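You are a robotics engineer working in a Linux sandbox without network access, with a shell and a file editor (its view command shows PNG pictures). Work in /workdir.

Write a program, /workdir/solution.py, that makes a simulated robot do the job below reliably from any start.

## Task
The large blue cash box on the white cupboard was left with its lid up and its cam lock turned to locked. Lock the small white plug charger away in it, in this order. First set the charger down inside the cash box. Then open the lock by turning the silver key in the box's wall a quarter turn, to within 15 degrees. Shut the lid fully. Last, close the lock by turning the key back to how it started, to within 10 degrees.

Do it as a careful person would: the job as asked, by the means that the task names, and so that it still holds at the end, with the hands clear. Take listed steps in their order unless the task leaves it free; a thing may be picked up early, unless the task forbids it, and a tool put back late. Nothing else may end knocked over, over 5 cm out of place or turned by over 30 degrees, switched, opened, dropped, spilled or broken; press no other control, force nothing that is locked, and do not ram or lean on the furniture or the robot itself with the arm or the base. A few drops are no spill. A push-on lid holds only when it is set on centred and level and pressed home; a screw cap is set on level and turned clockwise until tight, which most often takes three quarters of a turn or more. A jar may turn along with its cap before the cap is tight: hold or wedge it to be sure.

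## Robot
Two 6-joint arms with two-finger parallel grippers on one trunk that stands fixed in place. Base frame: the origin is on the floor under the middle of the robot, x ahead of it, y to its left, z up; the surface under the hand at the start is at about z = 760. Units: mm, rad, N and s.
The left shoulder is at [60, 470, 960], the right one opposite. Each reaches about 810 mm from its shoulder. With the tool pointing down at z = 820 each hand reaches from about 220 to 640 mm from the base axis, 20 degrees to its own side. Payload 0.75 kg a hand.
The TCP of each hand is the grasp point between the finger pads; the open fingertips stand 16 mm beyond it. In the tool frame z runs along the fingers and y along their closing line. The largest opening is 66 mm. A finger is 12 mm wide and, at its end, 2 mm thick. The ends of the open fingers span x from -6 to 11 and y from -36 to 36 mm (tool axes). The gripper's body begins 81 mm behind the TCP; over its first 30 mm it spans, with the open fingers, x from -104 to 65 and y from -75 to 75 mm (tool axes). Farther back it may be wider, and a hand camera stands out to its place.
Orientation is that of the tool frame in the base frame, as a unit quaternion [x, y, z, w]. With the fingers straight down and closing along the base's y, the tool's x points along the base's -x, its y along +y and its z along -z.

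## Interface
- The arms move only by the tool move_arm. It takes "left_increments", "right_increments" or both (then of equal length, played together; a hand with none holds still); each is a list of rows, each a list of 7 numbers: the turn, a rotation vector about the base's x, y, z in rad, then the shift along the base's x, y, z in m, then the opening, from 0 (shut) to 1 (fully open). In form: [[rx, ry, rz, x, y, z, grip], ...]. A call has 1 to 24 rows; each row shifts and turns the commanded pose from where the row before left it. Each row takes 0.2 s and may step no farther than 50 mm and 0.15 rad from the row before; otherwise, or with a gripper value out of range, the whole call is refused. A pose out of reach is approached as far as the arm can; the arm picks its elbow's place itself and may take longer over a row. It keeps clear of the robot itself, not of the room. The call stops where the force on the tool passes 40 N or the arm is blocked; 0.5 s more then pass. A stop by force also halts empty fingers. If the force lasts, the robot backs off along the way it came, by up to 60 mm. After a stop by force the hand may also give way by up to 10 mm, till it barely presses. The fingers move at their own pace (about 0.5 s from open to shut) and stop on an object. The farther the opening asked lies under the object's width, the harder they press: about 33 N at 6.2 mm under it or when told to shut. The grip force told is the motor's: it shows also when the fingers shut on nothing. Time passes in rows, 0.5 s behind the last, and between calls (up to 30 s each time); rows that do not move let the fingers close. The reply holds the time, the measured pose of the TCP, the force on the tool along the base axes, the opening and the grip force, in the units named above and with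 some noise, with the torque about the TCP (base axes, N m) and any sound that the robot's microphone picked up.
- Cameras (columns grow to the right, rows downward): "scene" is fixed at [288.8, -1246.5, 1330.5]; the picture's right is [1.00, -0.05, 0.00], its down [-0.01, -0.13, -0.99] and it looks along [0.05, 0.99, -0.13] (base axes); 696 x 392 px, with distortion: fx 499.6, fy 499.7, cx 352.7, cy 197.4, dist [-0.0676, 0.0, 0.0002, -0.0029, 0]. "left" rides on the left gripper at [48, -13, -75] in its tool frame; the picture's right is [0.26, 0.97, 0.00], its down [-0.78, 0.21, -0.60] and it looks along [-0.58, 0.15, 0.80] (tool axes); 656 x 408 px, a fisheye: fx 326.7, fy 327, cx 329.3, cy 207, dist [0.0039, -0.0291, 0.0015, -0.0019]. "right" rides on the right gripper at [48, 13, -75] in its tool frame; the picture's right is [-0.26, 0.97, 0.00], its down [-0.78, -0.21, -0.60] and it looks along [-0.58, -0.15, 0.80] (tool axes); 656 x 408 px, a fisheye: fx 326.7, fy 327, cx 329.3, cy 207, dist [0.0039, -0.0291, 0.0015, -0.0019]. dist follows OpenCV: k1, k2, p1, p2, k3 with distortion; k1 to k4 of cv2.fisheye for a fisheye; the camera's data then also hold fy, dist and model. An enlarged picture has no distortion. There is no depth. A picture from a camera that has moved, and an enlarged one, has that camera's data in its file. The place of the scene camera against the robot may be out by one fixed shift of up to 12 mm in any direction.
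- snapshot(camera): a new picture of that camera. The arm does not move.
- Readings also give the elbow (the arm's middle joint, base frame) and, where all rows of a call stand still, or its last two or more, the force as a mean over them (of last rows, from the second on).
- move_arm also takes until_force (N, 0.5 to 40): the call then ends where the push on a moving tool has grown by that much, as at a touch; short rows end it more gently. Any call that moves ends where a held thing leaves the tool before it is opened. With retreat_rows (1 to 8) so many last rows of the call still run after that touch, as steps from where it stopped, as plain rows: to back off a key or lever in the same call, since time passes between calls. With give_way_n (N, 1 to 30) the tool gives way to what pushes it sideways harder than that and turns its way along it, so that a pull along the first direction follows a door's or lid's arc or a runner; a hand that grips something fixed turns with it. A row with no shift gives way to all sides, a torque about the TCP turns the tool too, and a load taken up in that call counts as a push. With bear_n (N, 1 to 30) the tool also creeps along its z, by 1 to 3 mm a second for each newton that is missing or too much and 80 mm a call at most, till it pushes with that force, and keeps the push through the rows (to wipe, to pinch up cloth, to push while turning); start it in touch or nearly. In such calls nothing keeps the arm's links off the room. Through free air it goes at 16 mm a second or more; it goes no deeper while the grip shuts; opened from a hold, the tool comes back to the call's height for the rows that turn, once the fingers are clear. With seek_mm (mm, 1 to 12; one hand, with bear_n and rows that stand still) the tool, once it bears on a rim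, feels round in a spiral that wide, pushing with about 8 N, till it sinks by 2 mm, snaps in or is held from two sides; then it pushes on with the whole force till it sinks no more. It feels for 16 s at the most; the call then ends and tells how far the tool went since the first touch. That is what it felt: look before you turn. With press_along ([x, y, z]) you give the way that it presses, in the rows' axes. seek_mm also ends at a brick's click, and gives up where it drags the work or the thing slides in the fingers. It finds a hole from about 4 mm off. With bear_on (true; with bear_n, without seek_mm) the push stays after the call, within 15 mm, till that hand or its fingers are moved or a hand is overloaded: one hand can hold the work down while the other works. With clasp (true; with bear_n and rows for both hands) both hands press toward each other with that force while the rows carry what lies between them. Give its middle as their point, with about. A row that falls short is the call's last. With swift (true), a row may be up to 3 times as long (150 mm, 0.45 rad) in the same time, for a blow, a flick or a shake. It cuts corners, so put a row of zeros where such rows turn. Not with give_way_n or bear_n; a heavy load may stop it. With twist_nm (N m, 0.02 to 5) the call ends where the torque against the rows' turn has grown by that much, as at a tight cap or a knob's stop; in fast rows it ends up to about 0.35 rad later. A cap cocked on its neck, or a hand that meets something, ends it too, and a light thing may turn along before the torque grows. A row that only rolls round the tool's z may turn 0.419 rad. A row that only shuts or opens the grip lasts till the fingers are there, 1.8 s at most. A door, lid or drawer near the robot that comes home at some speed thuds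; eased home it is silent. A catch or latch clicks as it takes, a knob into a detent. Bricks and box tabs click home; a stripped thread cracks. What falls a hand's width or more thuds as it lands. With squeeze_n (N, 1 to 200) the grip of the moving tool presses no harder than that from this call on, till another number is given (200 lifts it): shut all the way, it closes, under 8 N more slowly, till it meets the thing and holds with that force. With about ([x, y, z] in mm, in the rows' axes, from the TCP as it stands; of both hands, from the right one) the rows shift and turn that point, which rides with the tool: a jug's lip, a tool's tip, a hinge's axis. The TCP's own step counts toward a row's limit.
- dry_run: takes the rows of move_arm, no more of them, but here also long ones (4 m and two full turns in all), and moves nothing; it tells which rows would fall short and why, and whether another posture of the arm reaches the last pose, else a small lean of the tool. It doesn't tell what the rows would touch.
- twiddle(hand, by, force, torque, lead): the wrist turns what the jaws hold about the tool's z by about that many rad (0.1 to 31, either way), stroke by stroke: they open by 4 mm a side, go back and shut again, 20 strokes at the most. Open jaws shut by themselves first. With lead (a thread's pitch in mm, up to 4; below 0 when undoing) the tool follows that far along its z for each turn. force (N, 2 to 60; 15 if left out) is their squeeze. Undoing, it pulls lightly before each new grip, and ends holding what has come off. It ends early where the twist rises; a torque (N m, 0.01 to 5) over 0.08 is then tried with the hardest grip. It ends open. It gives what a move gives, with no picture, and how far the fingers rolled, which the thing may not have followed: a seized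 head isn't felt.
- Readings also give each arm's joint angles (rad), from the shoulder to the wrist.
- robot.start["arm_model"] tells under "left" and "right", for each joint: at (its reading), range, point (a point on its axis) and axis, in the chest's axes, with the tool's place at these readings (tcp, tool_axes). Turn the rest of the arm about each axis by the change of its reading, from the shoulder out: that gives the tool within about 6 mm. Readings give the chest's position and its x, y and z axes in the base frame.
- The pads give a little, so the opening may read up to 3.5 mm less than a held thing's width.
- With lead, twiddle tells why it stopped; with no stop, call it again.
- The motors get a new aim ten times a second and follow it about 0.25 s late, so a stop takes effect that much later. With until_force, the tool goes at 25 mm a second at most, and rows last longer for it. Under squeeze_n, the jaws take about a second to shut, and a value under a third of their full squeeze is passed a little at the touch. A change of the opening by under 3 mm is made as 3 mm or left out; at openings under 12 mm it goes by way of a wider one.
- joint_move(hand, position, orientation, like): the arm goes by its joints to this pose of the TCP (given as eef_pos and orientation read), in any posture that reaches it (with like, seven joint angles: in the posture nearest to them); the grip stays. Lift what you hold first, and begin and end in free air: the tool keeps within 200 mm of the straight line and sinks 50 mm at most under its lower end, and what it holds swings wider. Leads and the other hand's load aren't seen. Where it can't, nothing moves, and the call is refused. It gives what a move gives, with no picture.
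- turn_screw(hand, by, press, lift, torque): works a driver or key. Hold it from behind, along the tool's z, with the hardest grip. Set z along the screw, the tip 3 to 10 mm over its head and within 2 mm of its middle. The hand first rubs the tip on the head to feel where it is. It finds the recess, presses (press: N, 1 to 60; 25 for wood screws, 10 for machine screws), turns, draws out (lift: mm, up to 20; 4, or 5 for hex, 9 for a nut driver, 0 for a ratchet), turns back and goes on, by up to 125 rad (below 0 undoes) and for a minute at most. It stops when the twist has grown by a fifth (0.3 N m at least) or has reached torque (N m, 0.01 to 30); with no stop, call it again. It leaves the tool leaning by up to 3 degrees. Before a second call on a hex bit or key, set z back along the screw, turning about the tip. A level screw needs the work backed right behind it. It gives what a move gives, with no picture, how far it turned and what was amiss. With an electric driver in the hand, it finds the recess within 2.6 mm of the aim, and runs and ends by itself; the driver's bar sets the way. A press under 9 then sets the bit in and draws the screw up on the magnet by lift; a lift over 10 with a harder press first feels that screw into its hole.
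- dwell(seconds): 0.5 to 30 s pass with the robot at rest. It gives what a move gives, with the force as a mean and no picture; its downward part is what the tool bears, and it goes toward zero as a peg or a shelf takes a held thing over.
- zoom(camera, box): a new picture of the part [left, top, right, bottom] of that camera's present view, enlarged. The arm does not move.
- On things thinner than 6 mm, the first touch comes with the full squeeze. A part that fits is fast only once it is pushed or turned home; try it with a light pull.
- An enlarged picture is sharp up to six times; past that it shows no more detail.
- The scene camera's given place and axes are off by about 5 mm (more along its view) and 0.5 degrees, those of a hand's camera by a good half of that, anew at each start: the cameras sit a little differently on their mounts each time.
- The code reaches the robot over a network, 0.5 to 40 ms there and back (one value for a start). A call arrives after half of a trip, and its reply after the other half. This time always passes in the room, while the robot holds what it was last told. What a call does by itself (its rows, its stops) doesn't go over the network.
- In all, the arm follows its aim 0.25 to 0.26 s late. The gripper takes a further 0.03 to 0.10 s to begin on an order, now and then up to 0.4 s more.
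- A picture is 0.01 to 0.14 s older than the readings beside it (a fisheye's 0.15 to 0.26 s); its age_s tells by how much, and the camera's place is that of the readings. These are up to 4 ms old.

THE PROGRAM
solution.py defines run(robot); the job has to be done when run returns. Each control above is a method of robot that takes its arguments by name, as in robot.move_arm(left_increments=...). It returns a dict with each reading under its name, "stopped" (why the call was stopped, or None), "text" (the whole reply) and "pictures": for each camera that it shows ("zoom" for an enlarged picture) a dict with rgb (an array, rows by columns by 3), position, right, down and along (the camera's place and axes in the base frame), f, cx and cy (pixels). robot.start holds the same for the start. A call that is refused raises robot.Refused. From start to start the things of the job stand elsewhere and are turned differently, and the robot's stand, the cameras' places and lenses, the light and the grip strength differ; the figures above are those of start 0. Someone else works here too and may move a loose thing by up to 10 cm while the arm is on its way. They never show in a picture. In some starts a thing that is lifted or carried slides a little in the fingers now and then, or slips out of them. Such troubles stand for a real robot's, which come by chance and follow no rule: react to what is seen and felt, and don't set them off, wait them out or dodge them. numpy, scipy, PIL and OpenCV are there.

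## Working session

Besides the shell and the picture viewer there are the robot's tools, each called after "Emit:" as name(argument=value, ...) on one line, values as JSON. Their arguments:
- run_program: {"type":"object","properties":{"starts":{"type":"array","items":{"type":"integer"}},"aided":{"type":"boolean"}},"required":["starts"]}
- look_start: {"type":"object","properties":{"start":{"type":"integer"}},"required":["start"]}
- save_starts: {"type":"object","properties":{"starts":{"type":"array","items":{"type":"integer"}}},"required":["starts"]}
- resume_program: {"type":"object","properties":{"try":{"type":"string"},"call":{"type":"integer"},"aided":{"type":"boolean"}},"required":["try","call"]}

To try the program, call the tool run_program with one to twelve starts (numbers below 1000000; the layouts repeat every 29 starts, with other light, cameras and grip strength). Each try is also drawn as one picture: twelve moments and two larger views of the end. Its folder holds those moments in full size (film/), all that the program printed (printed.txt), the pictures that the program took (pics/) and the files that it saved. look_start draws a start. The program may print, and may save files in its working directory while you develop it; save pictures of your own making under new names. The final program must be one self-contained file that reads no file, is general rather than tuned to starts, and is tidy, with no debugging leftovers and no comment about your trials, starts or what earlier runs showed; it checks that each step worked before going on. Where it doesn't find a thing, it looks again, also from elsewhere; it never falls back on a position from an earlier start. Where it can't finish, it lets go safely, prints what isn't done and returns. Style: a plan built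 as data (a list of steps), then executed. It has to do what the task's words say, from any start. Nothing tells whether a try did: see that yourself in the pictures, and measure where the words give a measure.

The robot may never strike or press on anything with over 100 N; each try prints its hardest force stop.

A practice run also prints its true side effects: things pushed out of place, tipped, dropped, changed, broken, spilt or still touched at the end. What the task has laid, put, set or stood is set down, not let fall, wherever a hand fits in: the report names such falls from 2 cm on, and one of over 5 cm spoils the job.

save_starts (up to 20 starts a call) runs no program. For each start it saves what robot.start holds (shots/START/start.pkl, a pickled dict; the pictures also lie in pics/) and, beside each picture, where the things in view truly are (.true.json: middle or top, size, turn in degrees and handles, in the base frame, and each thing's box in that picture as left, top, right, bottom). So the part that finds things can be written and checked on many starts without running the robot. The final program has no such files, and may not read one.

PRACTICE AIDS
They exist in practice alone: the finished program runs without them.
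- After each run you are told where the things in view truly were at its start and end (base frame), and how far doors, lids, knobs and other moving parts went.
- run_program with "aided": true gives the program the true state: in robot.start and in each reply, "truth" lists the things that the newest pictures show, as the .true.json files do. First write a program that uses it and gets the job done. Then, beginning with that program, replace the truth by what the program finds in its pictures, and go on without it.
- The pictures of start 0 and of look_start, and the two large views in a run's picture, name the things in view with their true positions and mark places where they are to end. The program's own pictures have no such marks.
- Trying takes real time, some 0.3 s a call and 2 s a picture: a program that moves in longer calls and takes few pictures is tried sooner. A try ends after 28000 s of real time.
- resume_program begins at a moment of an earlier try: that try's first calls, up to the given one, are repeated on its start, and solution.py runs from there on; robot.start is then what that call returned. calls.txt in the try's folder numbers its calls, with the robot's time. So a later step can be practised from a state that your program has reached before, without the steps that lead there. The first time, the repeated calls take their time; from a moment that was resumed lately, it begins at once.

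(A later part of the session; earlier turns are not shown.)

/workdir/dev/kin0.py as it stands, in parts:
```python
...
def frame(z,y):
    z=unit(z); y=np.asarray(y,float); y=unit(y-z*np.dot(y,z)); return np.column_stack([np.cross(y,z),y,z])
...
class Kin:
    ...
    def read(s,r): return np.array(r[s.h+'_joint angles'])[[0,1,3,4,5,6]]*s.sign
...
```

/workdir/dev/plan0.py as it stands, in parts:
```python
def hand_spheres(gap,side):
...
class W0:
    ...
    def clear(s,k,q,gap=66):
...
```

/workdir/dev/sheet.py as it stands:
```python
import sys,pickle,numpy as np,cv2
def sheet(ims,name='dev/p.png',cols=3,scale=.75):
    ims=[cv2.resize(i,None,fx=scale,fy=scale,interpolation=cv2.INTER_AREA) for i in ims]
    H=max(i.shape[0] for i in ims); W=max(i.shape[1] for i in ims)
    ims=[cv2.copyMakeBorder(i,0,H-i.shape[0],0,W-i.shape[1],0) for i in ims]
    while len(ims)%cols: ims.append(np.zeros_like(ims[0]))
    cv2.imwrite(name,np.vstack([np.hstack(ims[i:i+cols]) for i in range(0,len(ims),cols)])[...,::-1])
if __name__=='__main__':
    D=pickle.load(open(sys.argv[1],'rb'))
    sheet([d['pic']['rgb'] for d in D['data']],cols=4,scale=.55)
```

View /workdir/dev/p.png

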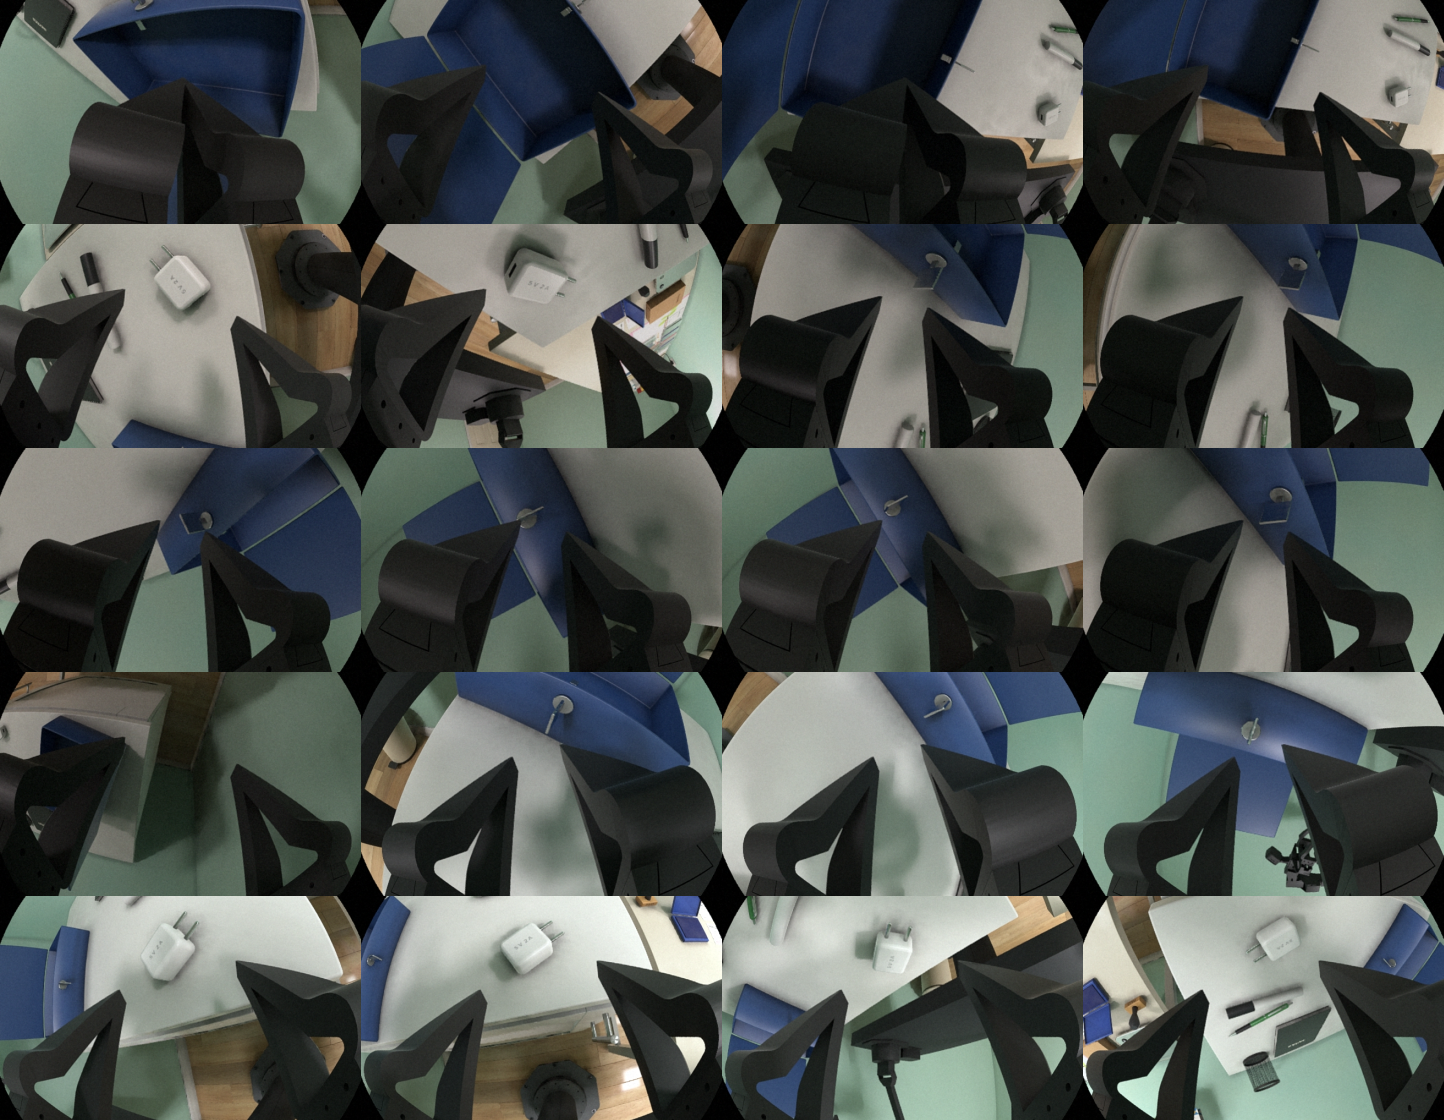

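```bash
cd /workdir; cat > src/00_head.py <<'E'
"""Lock the plug charger away in the cash box.

The box is found by fitting its outline to the blue area of a picture, the charger by matching
its edges. The arms truly stand some degrees from where they are read, so each hand picture also
tells where that hand is, and every contact is approached by looking and correcting.
Units are mm, rad and N.
"""
import itertools
from collections import namedtuple

import cv2
import numpy as np
from scipy.ndimage import map_coordinates
from scipy.optimize import minimize
from scipy.spatial.transform import Rotation

DEG = np.pi / 180
X, Y, Z = np.eye(3)

# The box's frame: origin under its middle, x from the key to the hinge, z up.
BOX_BODY = ([-90, -125, 0], [90, 125, 70])
BOX_ROUNDING = 1.5
HINGE = np.array([91.0, 0, 72])
LID_PLATE = ([-186, -125, -2], [0, 125, 2])  # of the shut lid, from the hinge
LID_UP = 85 * DEG
KEY_SEAT = np.array([-90.0, 0, 50])  # where the key's axis leaves the wall
KEY_BOSS = (9.0, 3.0)  # radius and height
KEY_BOW = ([-33, -1.5, -12], [-9, 1.5, 12])  # of the locked key, from its seat

# The charger's frame: origin under the middle of its body, x towards the prongs.
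CHARGER_BODY = ([-22.5, -18, 0], [22.5, 18, 24])
CHARGER_ROUNDING = 4.0


class Failure(Exception):
    """A step cannot be done."""

E
cat > src/10_geometry.py <<'E'

# ---------------------------------------------------------------- geometry

def unit(v):
    v = np.asarray(v, float)
    return v / np.linalg.norm(v, axis=-1, keepdims=True)


def turn(axis, angle):
    """Rotation matrices about the x, y or z axis (0, 1, 2), for any array of angles."""
    angle = np.asarray(angle, float)
    j, k = (axis + 1) % 3, (axis + 2) % 3
    m = np.zeros(angle.shape + (3, 3))
    m[..., axis, axis] = 1
    m[..., j, j] = m[..., k, k] = np.cos(angle)
    m[..., k, j], m[..., j, k] = np.sin(angle), -np.sin(angle)
    return m


def rotation(vector):
    return Rotation.from_rotvec(vector).as_matrix()


def transposed(m):
    return np.swapaxes(m, -1, -2)


def tool_axes(z, y):
    """Tool orientations with the fingers along z that close as nearly along y as they can."""
    z, y = np.broadcast_arrays(unit(z), y)
    x = unit(np.cross(y, z))
    return np.stack([x, np.cross(z, x), z], -1)


def heading(azimuth, dip):
    """Directions at an azimuth that point below the level by dip."""
    azimuth, dip = np.broadcast_arrays(azimuth, dip)
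    return np.stack([np.cos(azimuth) * np.cos(dip), np.sin(azimuth) * np.cos(dip), -np.sin(dip)], -1)


def grid(*axes):
    """All combinations of the values of the axes, one flat array for each axis."""
    return [a.ravel() for a in np.meshgrid(*axes, indexing="ij")]


def corners(block, rounding=0.0):
    """The eight corners of a block (low, high), drawn in by the radius of its edges."""
    low, high = np.add(block[0], rounding), np.subtract(block[1], rounding)
    return np.array(list(itertools.product(*zip(low, high))))


BLOCK_EDGES = np.array([(a, a | bit) for bit in (1, 2, 4) for a in range(8) if not a & bit])


def block_distance(points, block):
    """Signed distance of points from a block (low, high)."""
    d = np.maximum(np.subtract(block[0], points), np.subtract(points, block[1]))
    return np.linalg.norm(np.maximum(d, 0), axis=-1) + np.minimum(d.max(-1), 0)


def outline_edges(vertices, eye):
    """Those edges of a convex block that bound it as seen from eye, all running the same way round."""
    v = vertices - eye
    side = unit(np.cross(v[BLOCK_EDGES[:, 0]], v[BLOCK_EDGES[:, 1]])) @ v.T
    return np.vstack([BLOCK_EDGES[side.max(1) < 1e-6], BLOCK_EDGES[side.min(1) > -1e-6, ::-1]])


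def edge_planes(a, b, rounding):
    """Outward normals of the planes through the eye (the origin) that graze rounded edges a-b."""
    along = unit(b - a)
    foot = a - along * (a * along).sum(-1, keepdims=True)
    return unit(unit(np.cross(a, b)) - rounding * foot / (foot * foot).sum(-1, keepdims=True))


class Place:
    """Where an upright thing stands: x, y, z and its turn about the vertical."""

    def __init__(self, values):
        self.values = np.array(values, float)
        self.origin, self.yaw = self.values[:3], self.values[3]
        self.axes = turn(2, self.yaw)

    def world(self, points):
        return np.asarray(points, float) @ self.axes.T + self.origin

    def local(self, points):
        return (points - self.origin) @ self.axes

E
cat > src/20_view.py <<'E'

# ---------------------------------------------------------------- pictures

Eye = namedtuple("Eye", "position axes")  # a camera's place; axes: right, down, along as columns


class View:
    """A picture and its lens. Directions are in the camera's own axes."""

    def __init__(self, picture, hidden=None):
        self.rgb = cv2.GaussianBlur(np.float32(picture["rgb"]), (0, 0), 0.8)
        self.size = np.array(self.rgb.shape[1::-1])
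        self.eye = Eye(np.array(picture["position"], float),
                       unit([picture[name] for name in ("right", "down", "along")]).T)
        self.focal = np.array([picture["f"], picture.get("fy", picture["f"])], float)
        self.centre = np.array([picture["cx"], picture["cy"]], float)
        self.fisheye = picture.get("model") == "fisheye"
        self.dist = np.array(picture.get("dist", np.zeros(5)), float)
        self.clear = np.zeros(self.rgb.shape[:2], bool)  # where the room is to be seen
        self.clear[4:-4, 4:-4] = True
        if self.fisheye:
            v, u = np.indices(self.clear.shape)
            self.clear &= np.hypot(u - self.centre[0], v - self.centre[1]) < 0.97 * self.focal[0]
        if hidden is not None:
            self.hide(hidden)

    def hide(self, spheres):
        """Marks what lies behind spheres (x, y, z, radius) as not to be seen."""
        mask = np.uint8(self.clear)
        around = np.linspace(0, 2 * np.pi, 12, endpoint=False)[:, None]
        for *centre, radius in spheres[spheres[:, 2] > 0]:
            across = unit(np.cross(centre, Y))
            ring = np.cos(around) * across + np.sin(around) * unit(np.cross(centre, across))
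            cv2.fillConvexPoly(mask, np.int32(self.pixels(centre + radius * ring)), 0)
        self.clear = mask > 0

    def pixels(self, directions):
        x, y, z = np.moveaxis(np.asarray(directions, float), -1, 0)
        if self.fisheye:
            r = np.hypot(x, y) + 1e-9
            angle = np.minimum(np.arctan2(r, z), 1.5)
            scale = angle * np.polyval([*self.dist[::-1], 1], angle ** 2) / r
            return np.stack([x * scale, y * scale], -1) * self.focal + self.centre
        k1, k2, p1, p2, k3 = self.dist
        x, y = x / np.maximum(z, 1e-3), y / np.maximum(z, 1e-3)
        r2 = np.minimum(x * x + y * y, 1.5)
        scale = np.polyval([k3, k2, k1, 1], r2)
        bent = [x * scale + 2 * p1 * x * y + p2 * (r2 + 2 * x * x),
                y * scale + 2 * p2 * x * y + p1 * (r2 + 2 * y * y)]
        return np.stack(bent, -1) * self.focal + self.centre

    def rays(self, pixels):
        matrix = np.array([[self.focal[0], 0, self.centre[0]], [0, self.focal[1], self.centre[1]], Z])
        undo = cv2.fisheye.undistortPoints if self.fisheye else cv2.undistortPoints
        flat = undo(np.array(pixels, float).reshape(-1, 1, 2), matrix, self.dist).reshape(-1, 2)
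        return unit(np.column_stack([flat, np.ones(len(flat))]))

    def project(self, points, eye=None):
        eye = eye or self.eye
        return self.pixels((points - eye.position) @ eye.axes)

    def shows(self, pixels):
        return sample(self.clear, pixels, order=0)

    def blue(self):
        """Mask of the box's paint."""
        r, g, b = np.moveaxis(self.rgb, -1, 0)
        return (b - np.maximum(g, r)) / (r + g + b + 25) > 0.085


def sample(image, pixels, order=1):
    """Values of an image at any array of pixels (column, row); zero outside."""
    if image.ndim == 3:
        return np.stack([sample(image[..., c], pixels, order) for c in range(image.shape[2])], -1)
    return map_coordinates(image, [pixels[..., 1], pixels[..., 0]], order=order)


def colour_steps(view, pixels, normals, offsets):
    """Size of the change of colour across a line, at offsets (pixels) along each normal."""
    spots = pixels[:, None] + offsets[:, None] * normals[:, None]
    return np.linalg.norm(sample(view.rgb, spots + 0.7 * normals[:, None])
                          - sample(view.rgb, spots - 0.7 * normals[:, None]), axis=-1)


def blue_border(view):
    """Rays to the border of the blue area, and for each the direction that leads out of it."""
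    mask = cv2.morphologyEx(np.uint8(view.blue()), cv2.MORPH_OPEN, np.ones((3, 3), np.uint8))
    contours = [c[::2, 0] for c in cv2.findContours(mask, cv2.RETR_LIST, cv2.CHAIN_APPROX_NONE)[0]
                if len(c) > 30]
    pixels = np.vstack(contours + [np.zeros((1, 2))]).astype(float)
    pixels = pixels[view.shows(pixels)]
    if len(pixels) < 20:
        return np.zeros((0, 3)), np.zeros((0, 3))
    slope = np.dstack(np.gradient(cv2.GaussianBlur(np.float32(mask), (0, 0), 1.5))[::-1])
    normals = unit(-sample(slope, pixels) + 1e-9)
    offsets = np.arange(-1.5, 3.6, 0.25)
    pixels += normals * offsets[colour_steps(view, pixels, normals, offsets).argmax(1), None]
    rays = view.rays(pixels)
    along = view.rays(pixels + normals[:, ::-1] * [-1, 1]) - rays
    return rays, unit(np.cross(along, rays))

E
cat > src/30_box.py <<'E'

# ---------------------------------------------------------------- the box in a picture

BoxFit = namedtuple("BoxFit", "values covariance support agreement")


def box_blocks(lid):
    """Corners of the body and of the lid at that angle, in the box's frame."""
    return corners(BOX_BODY, BOX_ROUNDING), corners(LID_PLATE, BOX_ROUNDING) @ turn(1, lid).T + HINGE


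def seen_from(eye, box):
    """The eye in the frame of a box."""
    return Eye(box.local(eye.position), box.axes.T @ eye.axes)


def box_cover(rays, eye, lid):
    """Which of the rays meet the box; the eye is in the box's frame."""
    cover = np.zeros(len(rays), bool)
    for block in box_blocks(lid):
        a, b = (block - eye.position)[outline_edges(block, eye.position).T]
        cover |= (rays @ (edge_planes(a, b, BOX_ROUNDING) @ eye.axes).T < 0).all(1)
    return cover


def box_agreement(view, eye, lid):
    """Overlap, from 0 to 1, of the blue area with the box as it would look."""
    v, u = np.nonzero(view.clear[::5, ::5])
    u, v = 5 * u, 5 * v
    cover = box_cover(view.rays(np.column_stack([u, v])), eye, lid)
    blue = view.blue()[v, u]
    return (cover & blue).sum() / max((cover | blue).sum(), 1)


def fit_box(view, model, prior, covariance, first=None, widest=40.0):
    """Fits the box's outline to the blue border.

    model(values) gives the eye in the box's frame and the lid's angle; prior and covariance are
    what is known of the values. Support is the number of border points that lie on the outline.
    """
    rays, outward = blue_border(view)
    focal, stiffness = view.focal[0], np.linalg.inv(covariance)
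    nudges = np.diag(np.sqrt(np.diag(covariance))) * 1e-4
    values = np.array(prior if first is None else first, float)

    def edges_at(v, edges):
        eye, lid = model(v)
        return ((np.vstack(box_blocks(lid)) - eye.position) @ eye.axes)[edges.T]

    for width in [*np.geomspace(widest, 1.5, 12), 1.5, 1.5]:
        eye, lid = model(values)
        edges = np.vstack([outline_edges(block, eye.position) + 8 * i
                           for i, block in enumerate(box_blocks(lid))])
        a, b = edges_at(values, edges)
        planes = edge_planes(a, b, BOX_ROUNDING)
        beyond = np.maximum(rays @ unit(np.cross(a, planes)).T, rays @ unit(np.cross(planes, b)).T)
        miss = focal * np.hypot(rays @ planes.T, np.maximum(beyond, 0))
        miss[outward @ planes.T < 0.85] = np.inf
        edge = miss.argmin(1)
        weight = np.maximum(1 - (miss.min(1) / (2 * width)) ** 2, 0) ** 2
        weight /= (width / 1.5) ** 2 * (1 + np.bincount(edge, weight, len(edges))[edge] / 15)
        offset = focal * (rays * planes[edge]).sum(1)
        slopes = np.column_stack([
            (focal * (rays * edge_planes(*edges_at(values + n, edges), BOX_ROUNDING)[edge]).sum(1) - offset)
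            / n.sum() for n in nudges])
        information = 2 * slopes.T * weight @ slopes + stiffness
        values -= np.linalg.solve(information, 2 * slopes.T * weight @ offset + stiffness @ (values - prior))
    support = int((miss.min(1) < 2).sum())
    return BoxFit(values, np.linalg.inv(information), support, box_agreement(view, *model(values)))

E
cat > dev/common.py <<'E'
import pickle,glob,time,json,sys,os
for f in sorted(glob.glob('/workdir/src/*.py')): exec(compile(open(f).read(),f,'exec'))
sys.path.insert(0,'/workdir/dev')
from sheet import sheet
def draw_box(view,eye,lid,im=None):
    im=np.uint8(255*(view.rgb/255)**.7).copy() if im is None else im
    t=np.linspace(0,1,30)[:,None]
    for b in box_blocks(lid):
        for i,j in BLOCK_EDGES:
            p=view.project(b[i]+t*(b[j]-b[i]),eye); cv2.polylines(im,[np.int32(np.clip(p,-2000,2000)*16)],False,(255,255,0),1,cv2.LINE_AA,4)
    return im
E
cat > dev/t_box1.py <<'E'
exec(open('/workdir/dev/common.py').read())
exec(open('/workdir/dev/kin0.py').read()); exec(open('/workdir/dev/plan0.py').read())
ims=[]; allfits=[]
for f in sorted(glob.glob('runs/010_start*/data.pkl')):
    D=pickle.load(open(f,'rb')); box=Place([*D['o'],np.arctan2(D['R'][1,0],D['R'][0,0])]); out=[]
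    for d in D['data']:
        v=View(d['pic']); R=Rotation.from_quat(d['o']).as_matrix()
        S,nf=hand_spheres(d['gap'],1); S=S[:nf].copy(); S[:,:3]=(S[:,:3]@R.T+d['p']-v.eye.position)@v.eye.axes; S[:,3]=S[:,3]*1.25+3; v.hide(S)
        W=np.array(d['p'])-150*R[:,2]
        def model(x,v=v,W=W):
            Q=rotation(x[3:6]); return seen_from(Eye(W+x[:3]+Q@(v.eye.position-W),Q@v.eye.axes),box),x[6]
        t=time.time(); r=fit_box(v,model,np.r_[np.zeros(6),LID_UP],np.diag(np.r_[10,10,10,.05,.05,.05,.02]**2))
        out.append(f"{d['tag']}{r.support}/{r.agreement:.2f}")
        allfits.append((f,d,v,model,r,box))
        if sys.argv[1] in f:
            im=draw_box(v,*model(r.values)); im[~v.clear]//=2; ims.append(im)
    print(f,*out,time.time()-t)
sheet(ims,cols=4,scale=.55)
E
python3 dev/t_box1.py start13
```

```text
runs/010_start0/data.pkl box217/0.95 box390/0.86 box302/0.95 box350/0.87 ch83/0.48 ch265/0.94 key384/0.88 key353/0.93 key264/0.94 key183/0.91 key167/0.91 key194/0.89 home72/0.73 key342/0.89 key272/0.89 key264/0.86 ch92/0.48 ch69/0.95 ch250/0.93 ch55/0.89 0.024488210678100586
runs/010_start13/data.pkl box177/0.82 box363/0.66 box278/0.83 box331/0.70 ch0/0.00 ch0/0.00 key36/0.56 key44/0.22 key46/0.18 key98/0.76 key30/0.15 key25/0.04 home56/0.65 ch72/0.88 ch0/0.25 ch3/0.02 ch140/0.96 0.030321598052978516
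runs/010_start17/data.pkl box218/0.93 box227/0.95 box225/0.96 box343/0.96 ch0/0.00 ch12/0.10 key258/0.94 key250/0.95 key247/0.96 key351/0.96 key243/0.94 key175/0.95 home0/0.00 key286/0.94 key489/0.96 key243/0.93 ch203/0.96 ch0/0.00 ch0/0.00 ch266/0.95 0.0399479866027832
runs/010_start2/data.pkl box113/0.88 box378/0.87 box267/0.88 box225/0.83 ch104/0.92 ch0/0.00 key148/0.82 key167/0.86 key223/0.88 key298/0.82 key242/0.84 key207/0.91 home46/0.82 key204/0.95 key205/0.94 key314/0.84 ch248/0.92 ch123/0.70 ch82/0.88 ch44/0.61 0.02640056610107422
runs/010_start25/data.pkl box234/0.76 box368/0.97 box212/0.83 box246/0.67 ch0/0.00 ch0/0.00 key76/0.85 key368/0.83 key322/0.96 key220/0.89 key139/0.94 key202/0.93 home54/0.84 key269/0.89 key289/0.85 key205/0.94 ch0/0.00 ch42/0.92 ch0/0.00 ch0/0.00 0.03664875030517578
runs/010_start9/data.pkl box137/0.90 box246/0.93 box326/0.96 box161/0.86 ch0/0.00 ch0/0.00 key80/0.50 key57/0.35 key93/0.73 key72/0.72 key65/0.61 key95/0.41 home0/0.00 ch0/0.00 ch0/0.00 ch8/0.05 ch67/0.88 0.02664494514465332
```

View /workdir/dev/p.png

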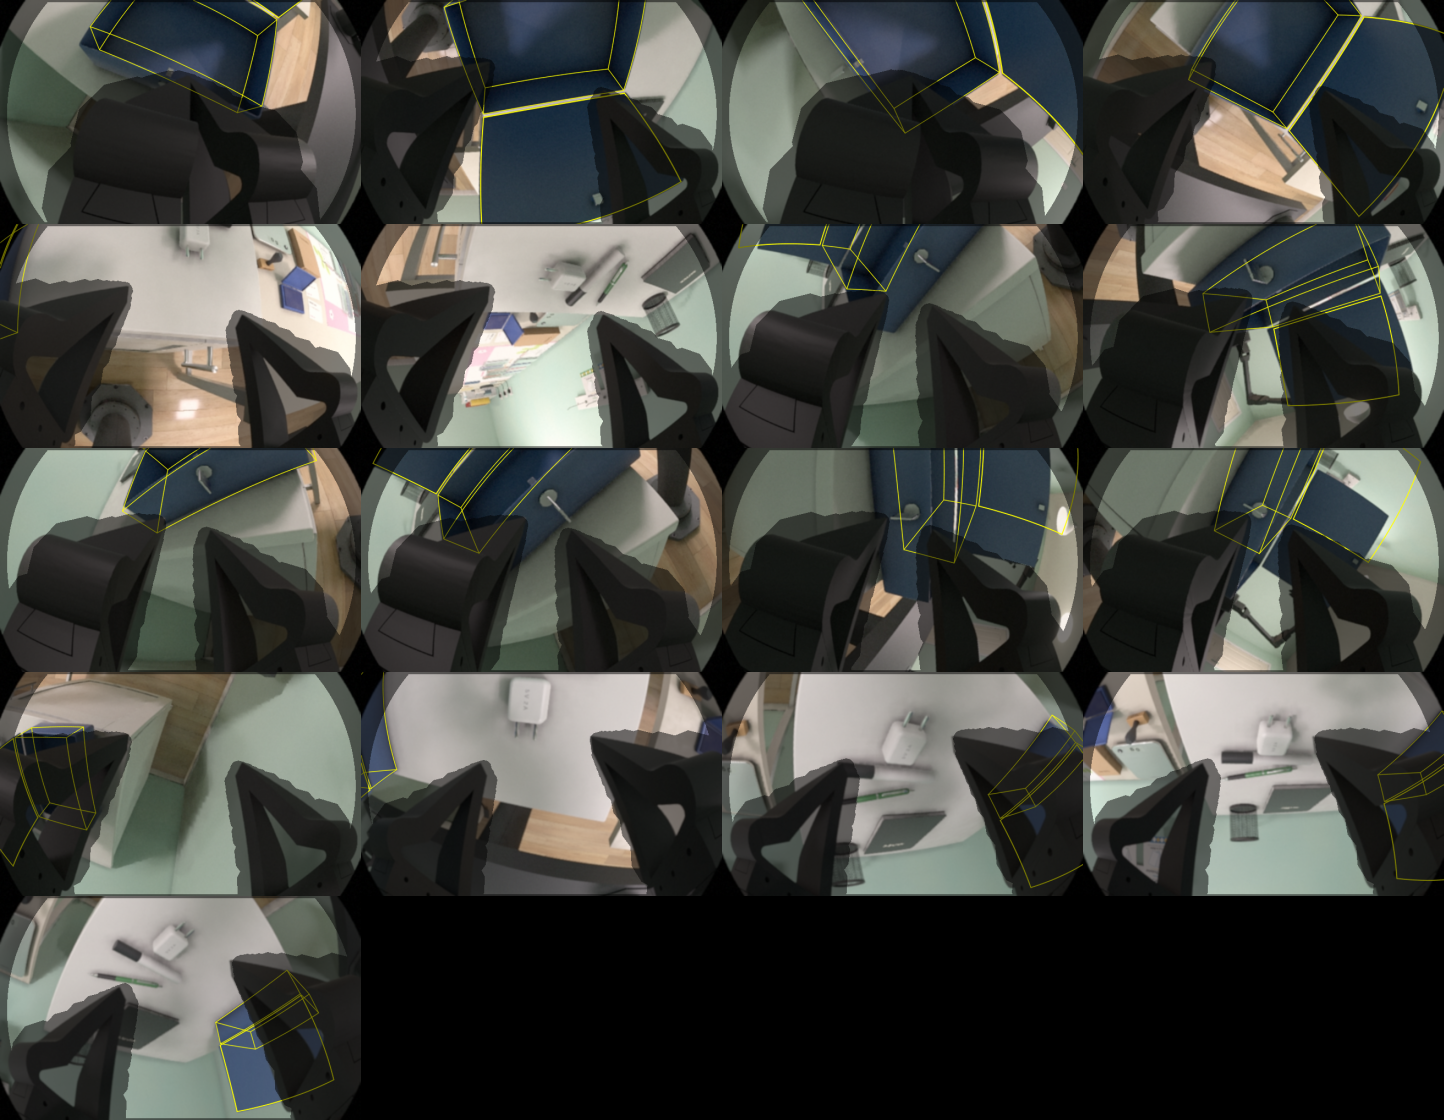

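```bash
cd /workdir; cat > dev/t_blue.py <<'E'
exec(open('/workdir/dev/common.py').read())
ims=[]
def feat(v):
    r,g,b=np.moveaxis(v.rgb,-1,0); return (b-(.75*g+.25*r))/(r+g+b+25)
def show(p):
    v=View(p); f=feat(v)
    c=cv2.applyColorMap(np.uint8(np.clip((f+.05)/.3,0,1)*255),cv2.COLORMAP_TURBO)[...,::-1]
    ims.append(cv2.resize(p['rgb'],(656,408))); ims.append(cv2.resize(c,(656,408)))
for s,idx in ((13,(2,7,10)),(9,(7,9)),(25,(0,6)),(0,(1,))):
    D=pickle.load(open(f'runs/010_start{s}/data.pkl','rb'))
    for i in idx: show(D['data'][i]['pic'])
for s in (9,11,13,25): show(pickle.load(open(f'shots/{s}/start.pkl','rb'))['pictures']['scene'])
sheet(ims,cols=4,scale=.55)
E
python3 dev/t_blue.py
```

```text
(no output)
```

View /workdir/dev/p.png

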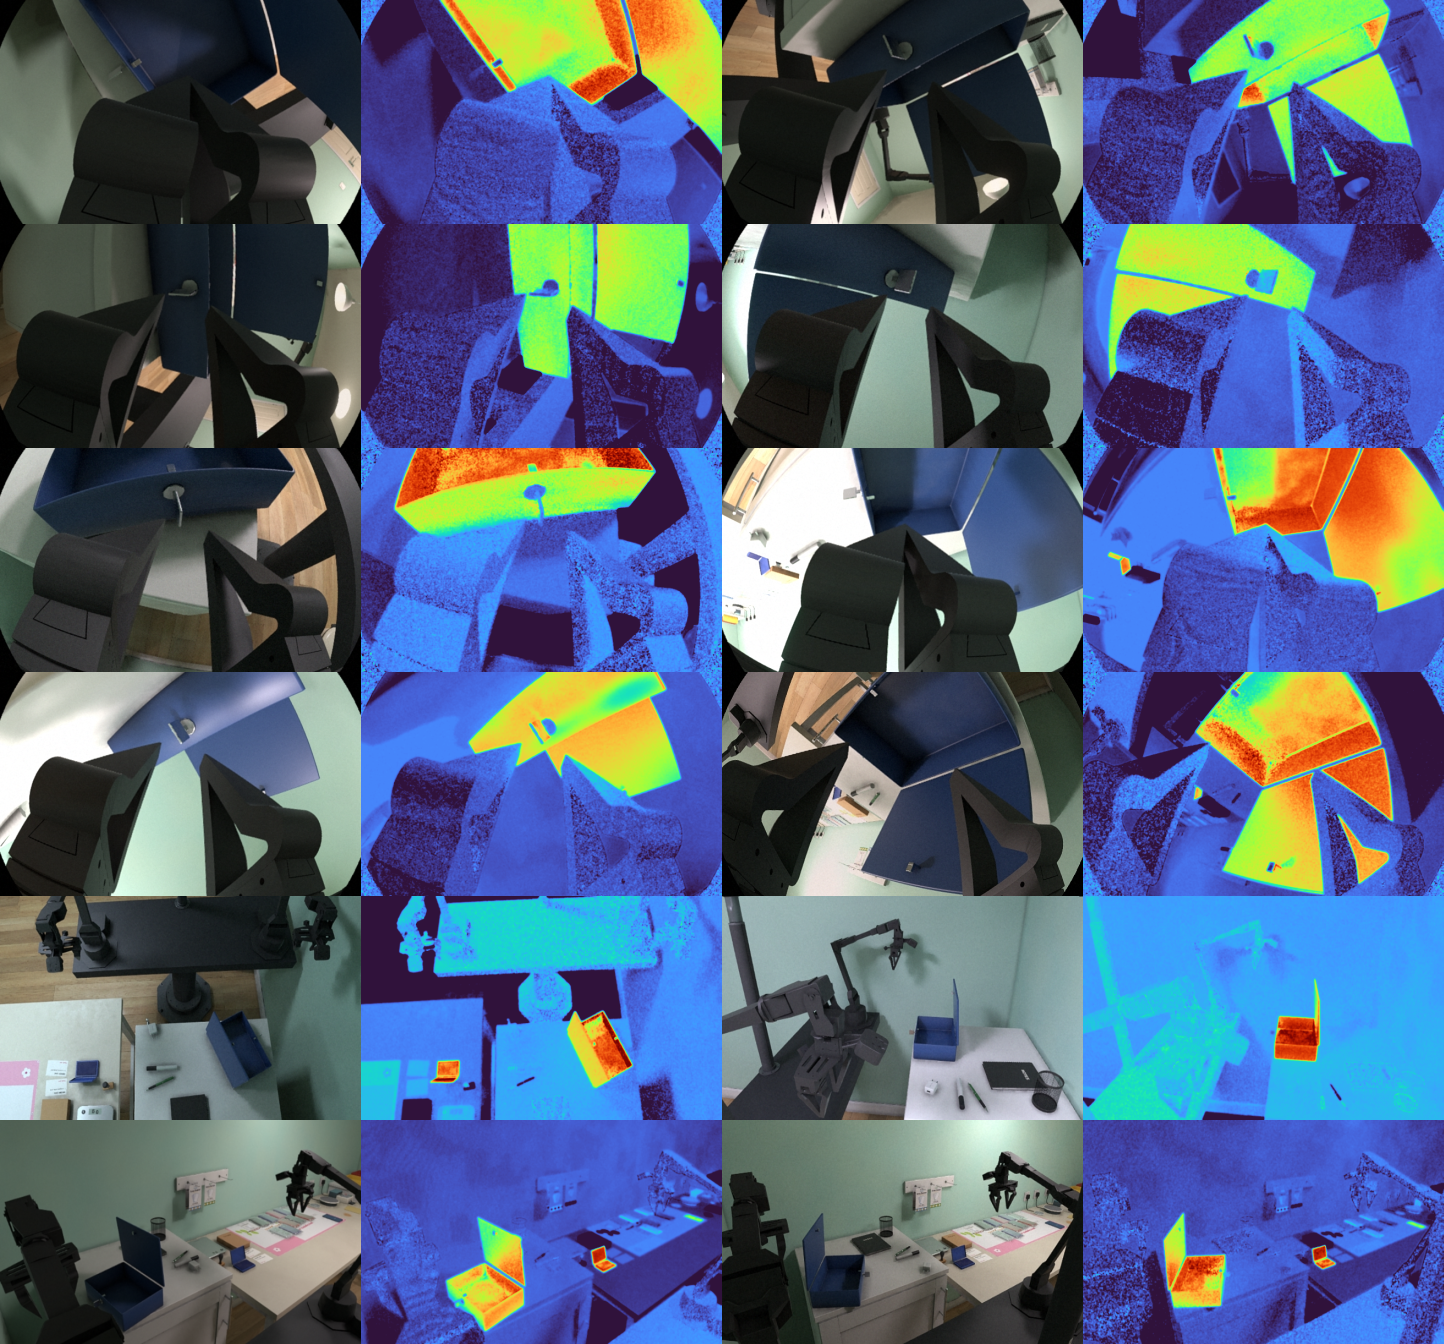

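```bash
cd /workdir; ls; ls dev src; cat src/00_head.py src/10_geometry.py
```

```text
dev
pics
runs
shots
solution.py
src
start0
dev:
common.py
grip.png
gripview.py
kin0.py
lib0.py
ov0.png
ov1.png
ov2.png
ov3.png
ov4.png
overview.py
p.png
plan0.py
plotj.py
sheet.py
t_blue.py
t_box1.py
tips.py

src:
00_head.py
10_geometry.py
20_view.py
30_box.py
"""Lock the plug charger away in the cash box.

The box is found by fitting its outline to the blue area of a picture, the charger by matching
its edges. The arms truly stand some degrees from where they are read, so each hand picture also
tells where that hand is, and every contact is approached by looking and correcting.
Units are mm, rad and N.
"""
import itertools
from collections import namedtuple

import cv2
import numpy as np
from scipy.ndimage import map_coordinates
from scipy.optimize import minimize
from scipy.spatial.transform import Rotation

DEG = np.pi / 180
X, Y, Z = np.eye(3)

# The box's frame: origin under its middle, x from the key to the hinge, z up.
BOX_BODY = ([-90, -125, 0], [90, 125, 70])
BOX_ROUNDING = 1.5
HINGE = np.array([91.0, 0, 72])
LID_PLATE = ([-186, -125, -2], [0, 125, 2])  # of the shut lid, from the hinge
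LID_UP = 85 * DEG
KEY_SEAT = np.array([-90.0, 0, 50])  # where the key's axis leaves the wall
KEY_BOSS = (9.0, 3.0)  # radius and height
KEY_BOW = ([-33, -1.5, -12], [-9, 1.5, 12])  # of the locked key, from its seat

# The charger's frame: origin under the middle of its body, x towards the prongs.
CHARGER_BODY = ([-22.5, -18, 0], [22.5, 18, 24])
CHARGER_ROUNDING = 4.0


class Failure(Exception):
    """A step cannot be done."""


# ---------------------------------------------------------------- geometry

def unit(v):
    v = np.asarray(v, float)
    return v / np.linalg.norm(v, axis=-1, keepdims=True)


def turn(axis, angle):
    """Rotation matrices about the x, y or z axis (0, 1, 2), for any array of angles."""
    angle = np.asarray(angle, float)
    j, k = (axis + 1) % 3, (axis + 2) % 3
    m = np.zeros(angle.shape + (3, 3))
    m[..., axis, axis] = 1
    m[..., j, j] = m[..., k, k] = np.cos(angle)
    m[..., k, j], m[..., j, k] = np.sin(angle), -np.sin(angle)
    return m


def rotation(vector):
    return Rotation.from_rotvec(vector).as_matrix()


def transposed(m):
    return np.swapaxes(m, -1, -2)


def tool_axes(z, y):
    """Tool orientations with the fingers along z that close as nearly along y as they can."""
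    z, y = np.broadcast_arrays(unit(z), y)
    x = unit(np.cross(y, z))
    return np.stack([x, np.cross(z, x), z], -1)


def heading(azimuth, dip):
    """Directions at an azimuth that point below the level by dip."""
    azimuth, dip = np.broadcast_arrays(azimuth, dip)
    return np.stack([np.cos(azimuth) * np.cos(dip), np.sin(azimuth) * np.cos(dip), -np.sin(dip)], -1)


def grid(*axes):
    """All combinations of the values of the axes, one flat array for each axis."""
    return [a.ravel() for a in np.meshgrid(*axes, indexing="ij")]


def corners(block, rounding=0.0):
    """The eight corners of a block (low, high), drawn in by the radius of its edges."""
    low, high = np.add(block[0], rounding), np.subtract(block[1], rounding)
    return np.array(list(itertools.product(*zip(low, high))))


BLOCK_EDGES = np.array([(a, a | bit) for bit in (1, 2, 4) for a in range(8) if not a & bit])


def block_distance(points, block):
    """Signed distance of points from a block (low, high)."""
    d = np.maximum(np.subtract(block[0], points), np.subtract(points, block[1]))
    return np.linalg.norm(np.maximum(d, 0), axis=-1) + np.minimum(d.max(-1), 0)


def outline_edges(vertices, eye):
    """Those edges of a convex block that bound it as seen from eye, all running the same way round."""
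    v = vertices - eye
    side = unit(np.cross(v[BLOCK_EDGES[:, 0]], v[BLOCK_EDGES[:, 1]])) @ v.T
    return np.vstack([BLOCK_EDGES[side.max(1) < 1e-6], BLOCK_EDGES[side.min(1) > -1e-6, ::-1]])


def edge_planes(a, b, rounding):
    """Outward normals of the planes through the eye (the origin) that graze rounded edges a-b."""
    along = unit(b - a)
    foot = a - along * (a * along).sum(-1, keepdims=True)
    return unit(unit(np.cross(a, b)) - rounding * foot / (foot * foot).sum(-1, keepdims=True))


class Place:
    """Where an upright thing stands: x, y, z and its turn about the vertical."""

    def __init__(self, values):
        self.values = np.array(values, float)
        self.origin, self.yaw = self.values[:3], self.values[3]
        self.axes = turn(2, self.yaw)

    def world(self, points):
        return np.asarray(points, float) @ self.axes.T + self.origin

    def local(self, points):
        return (points - self.origin) @ self.axes
```

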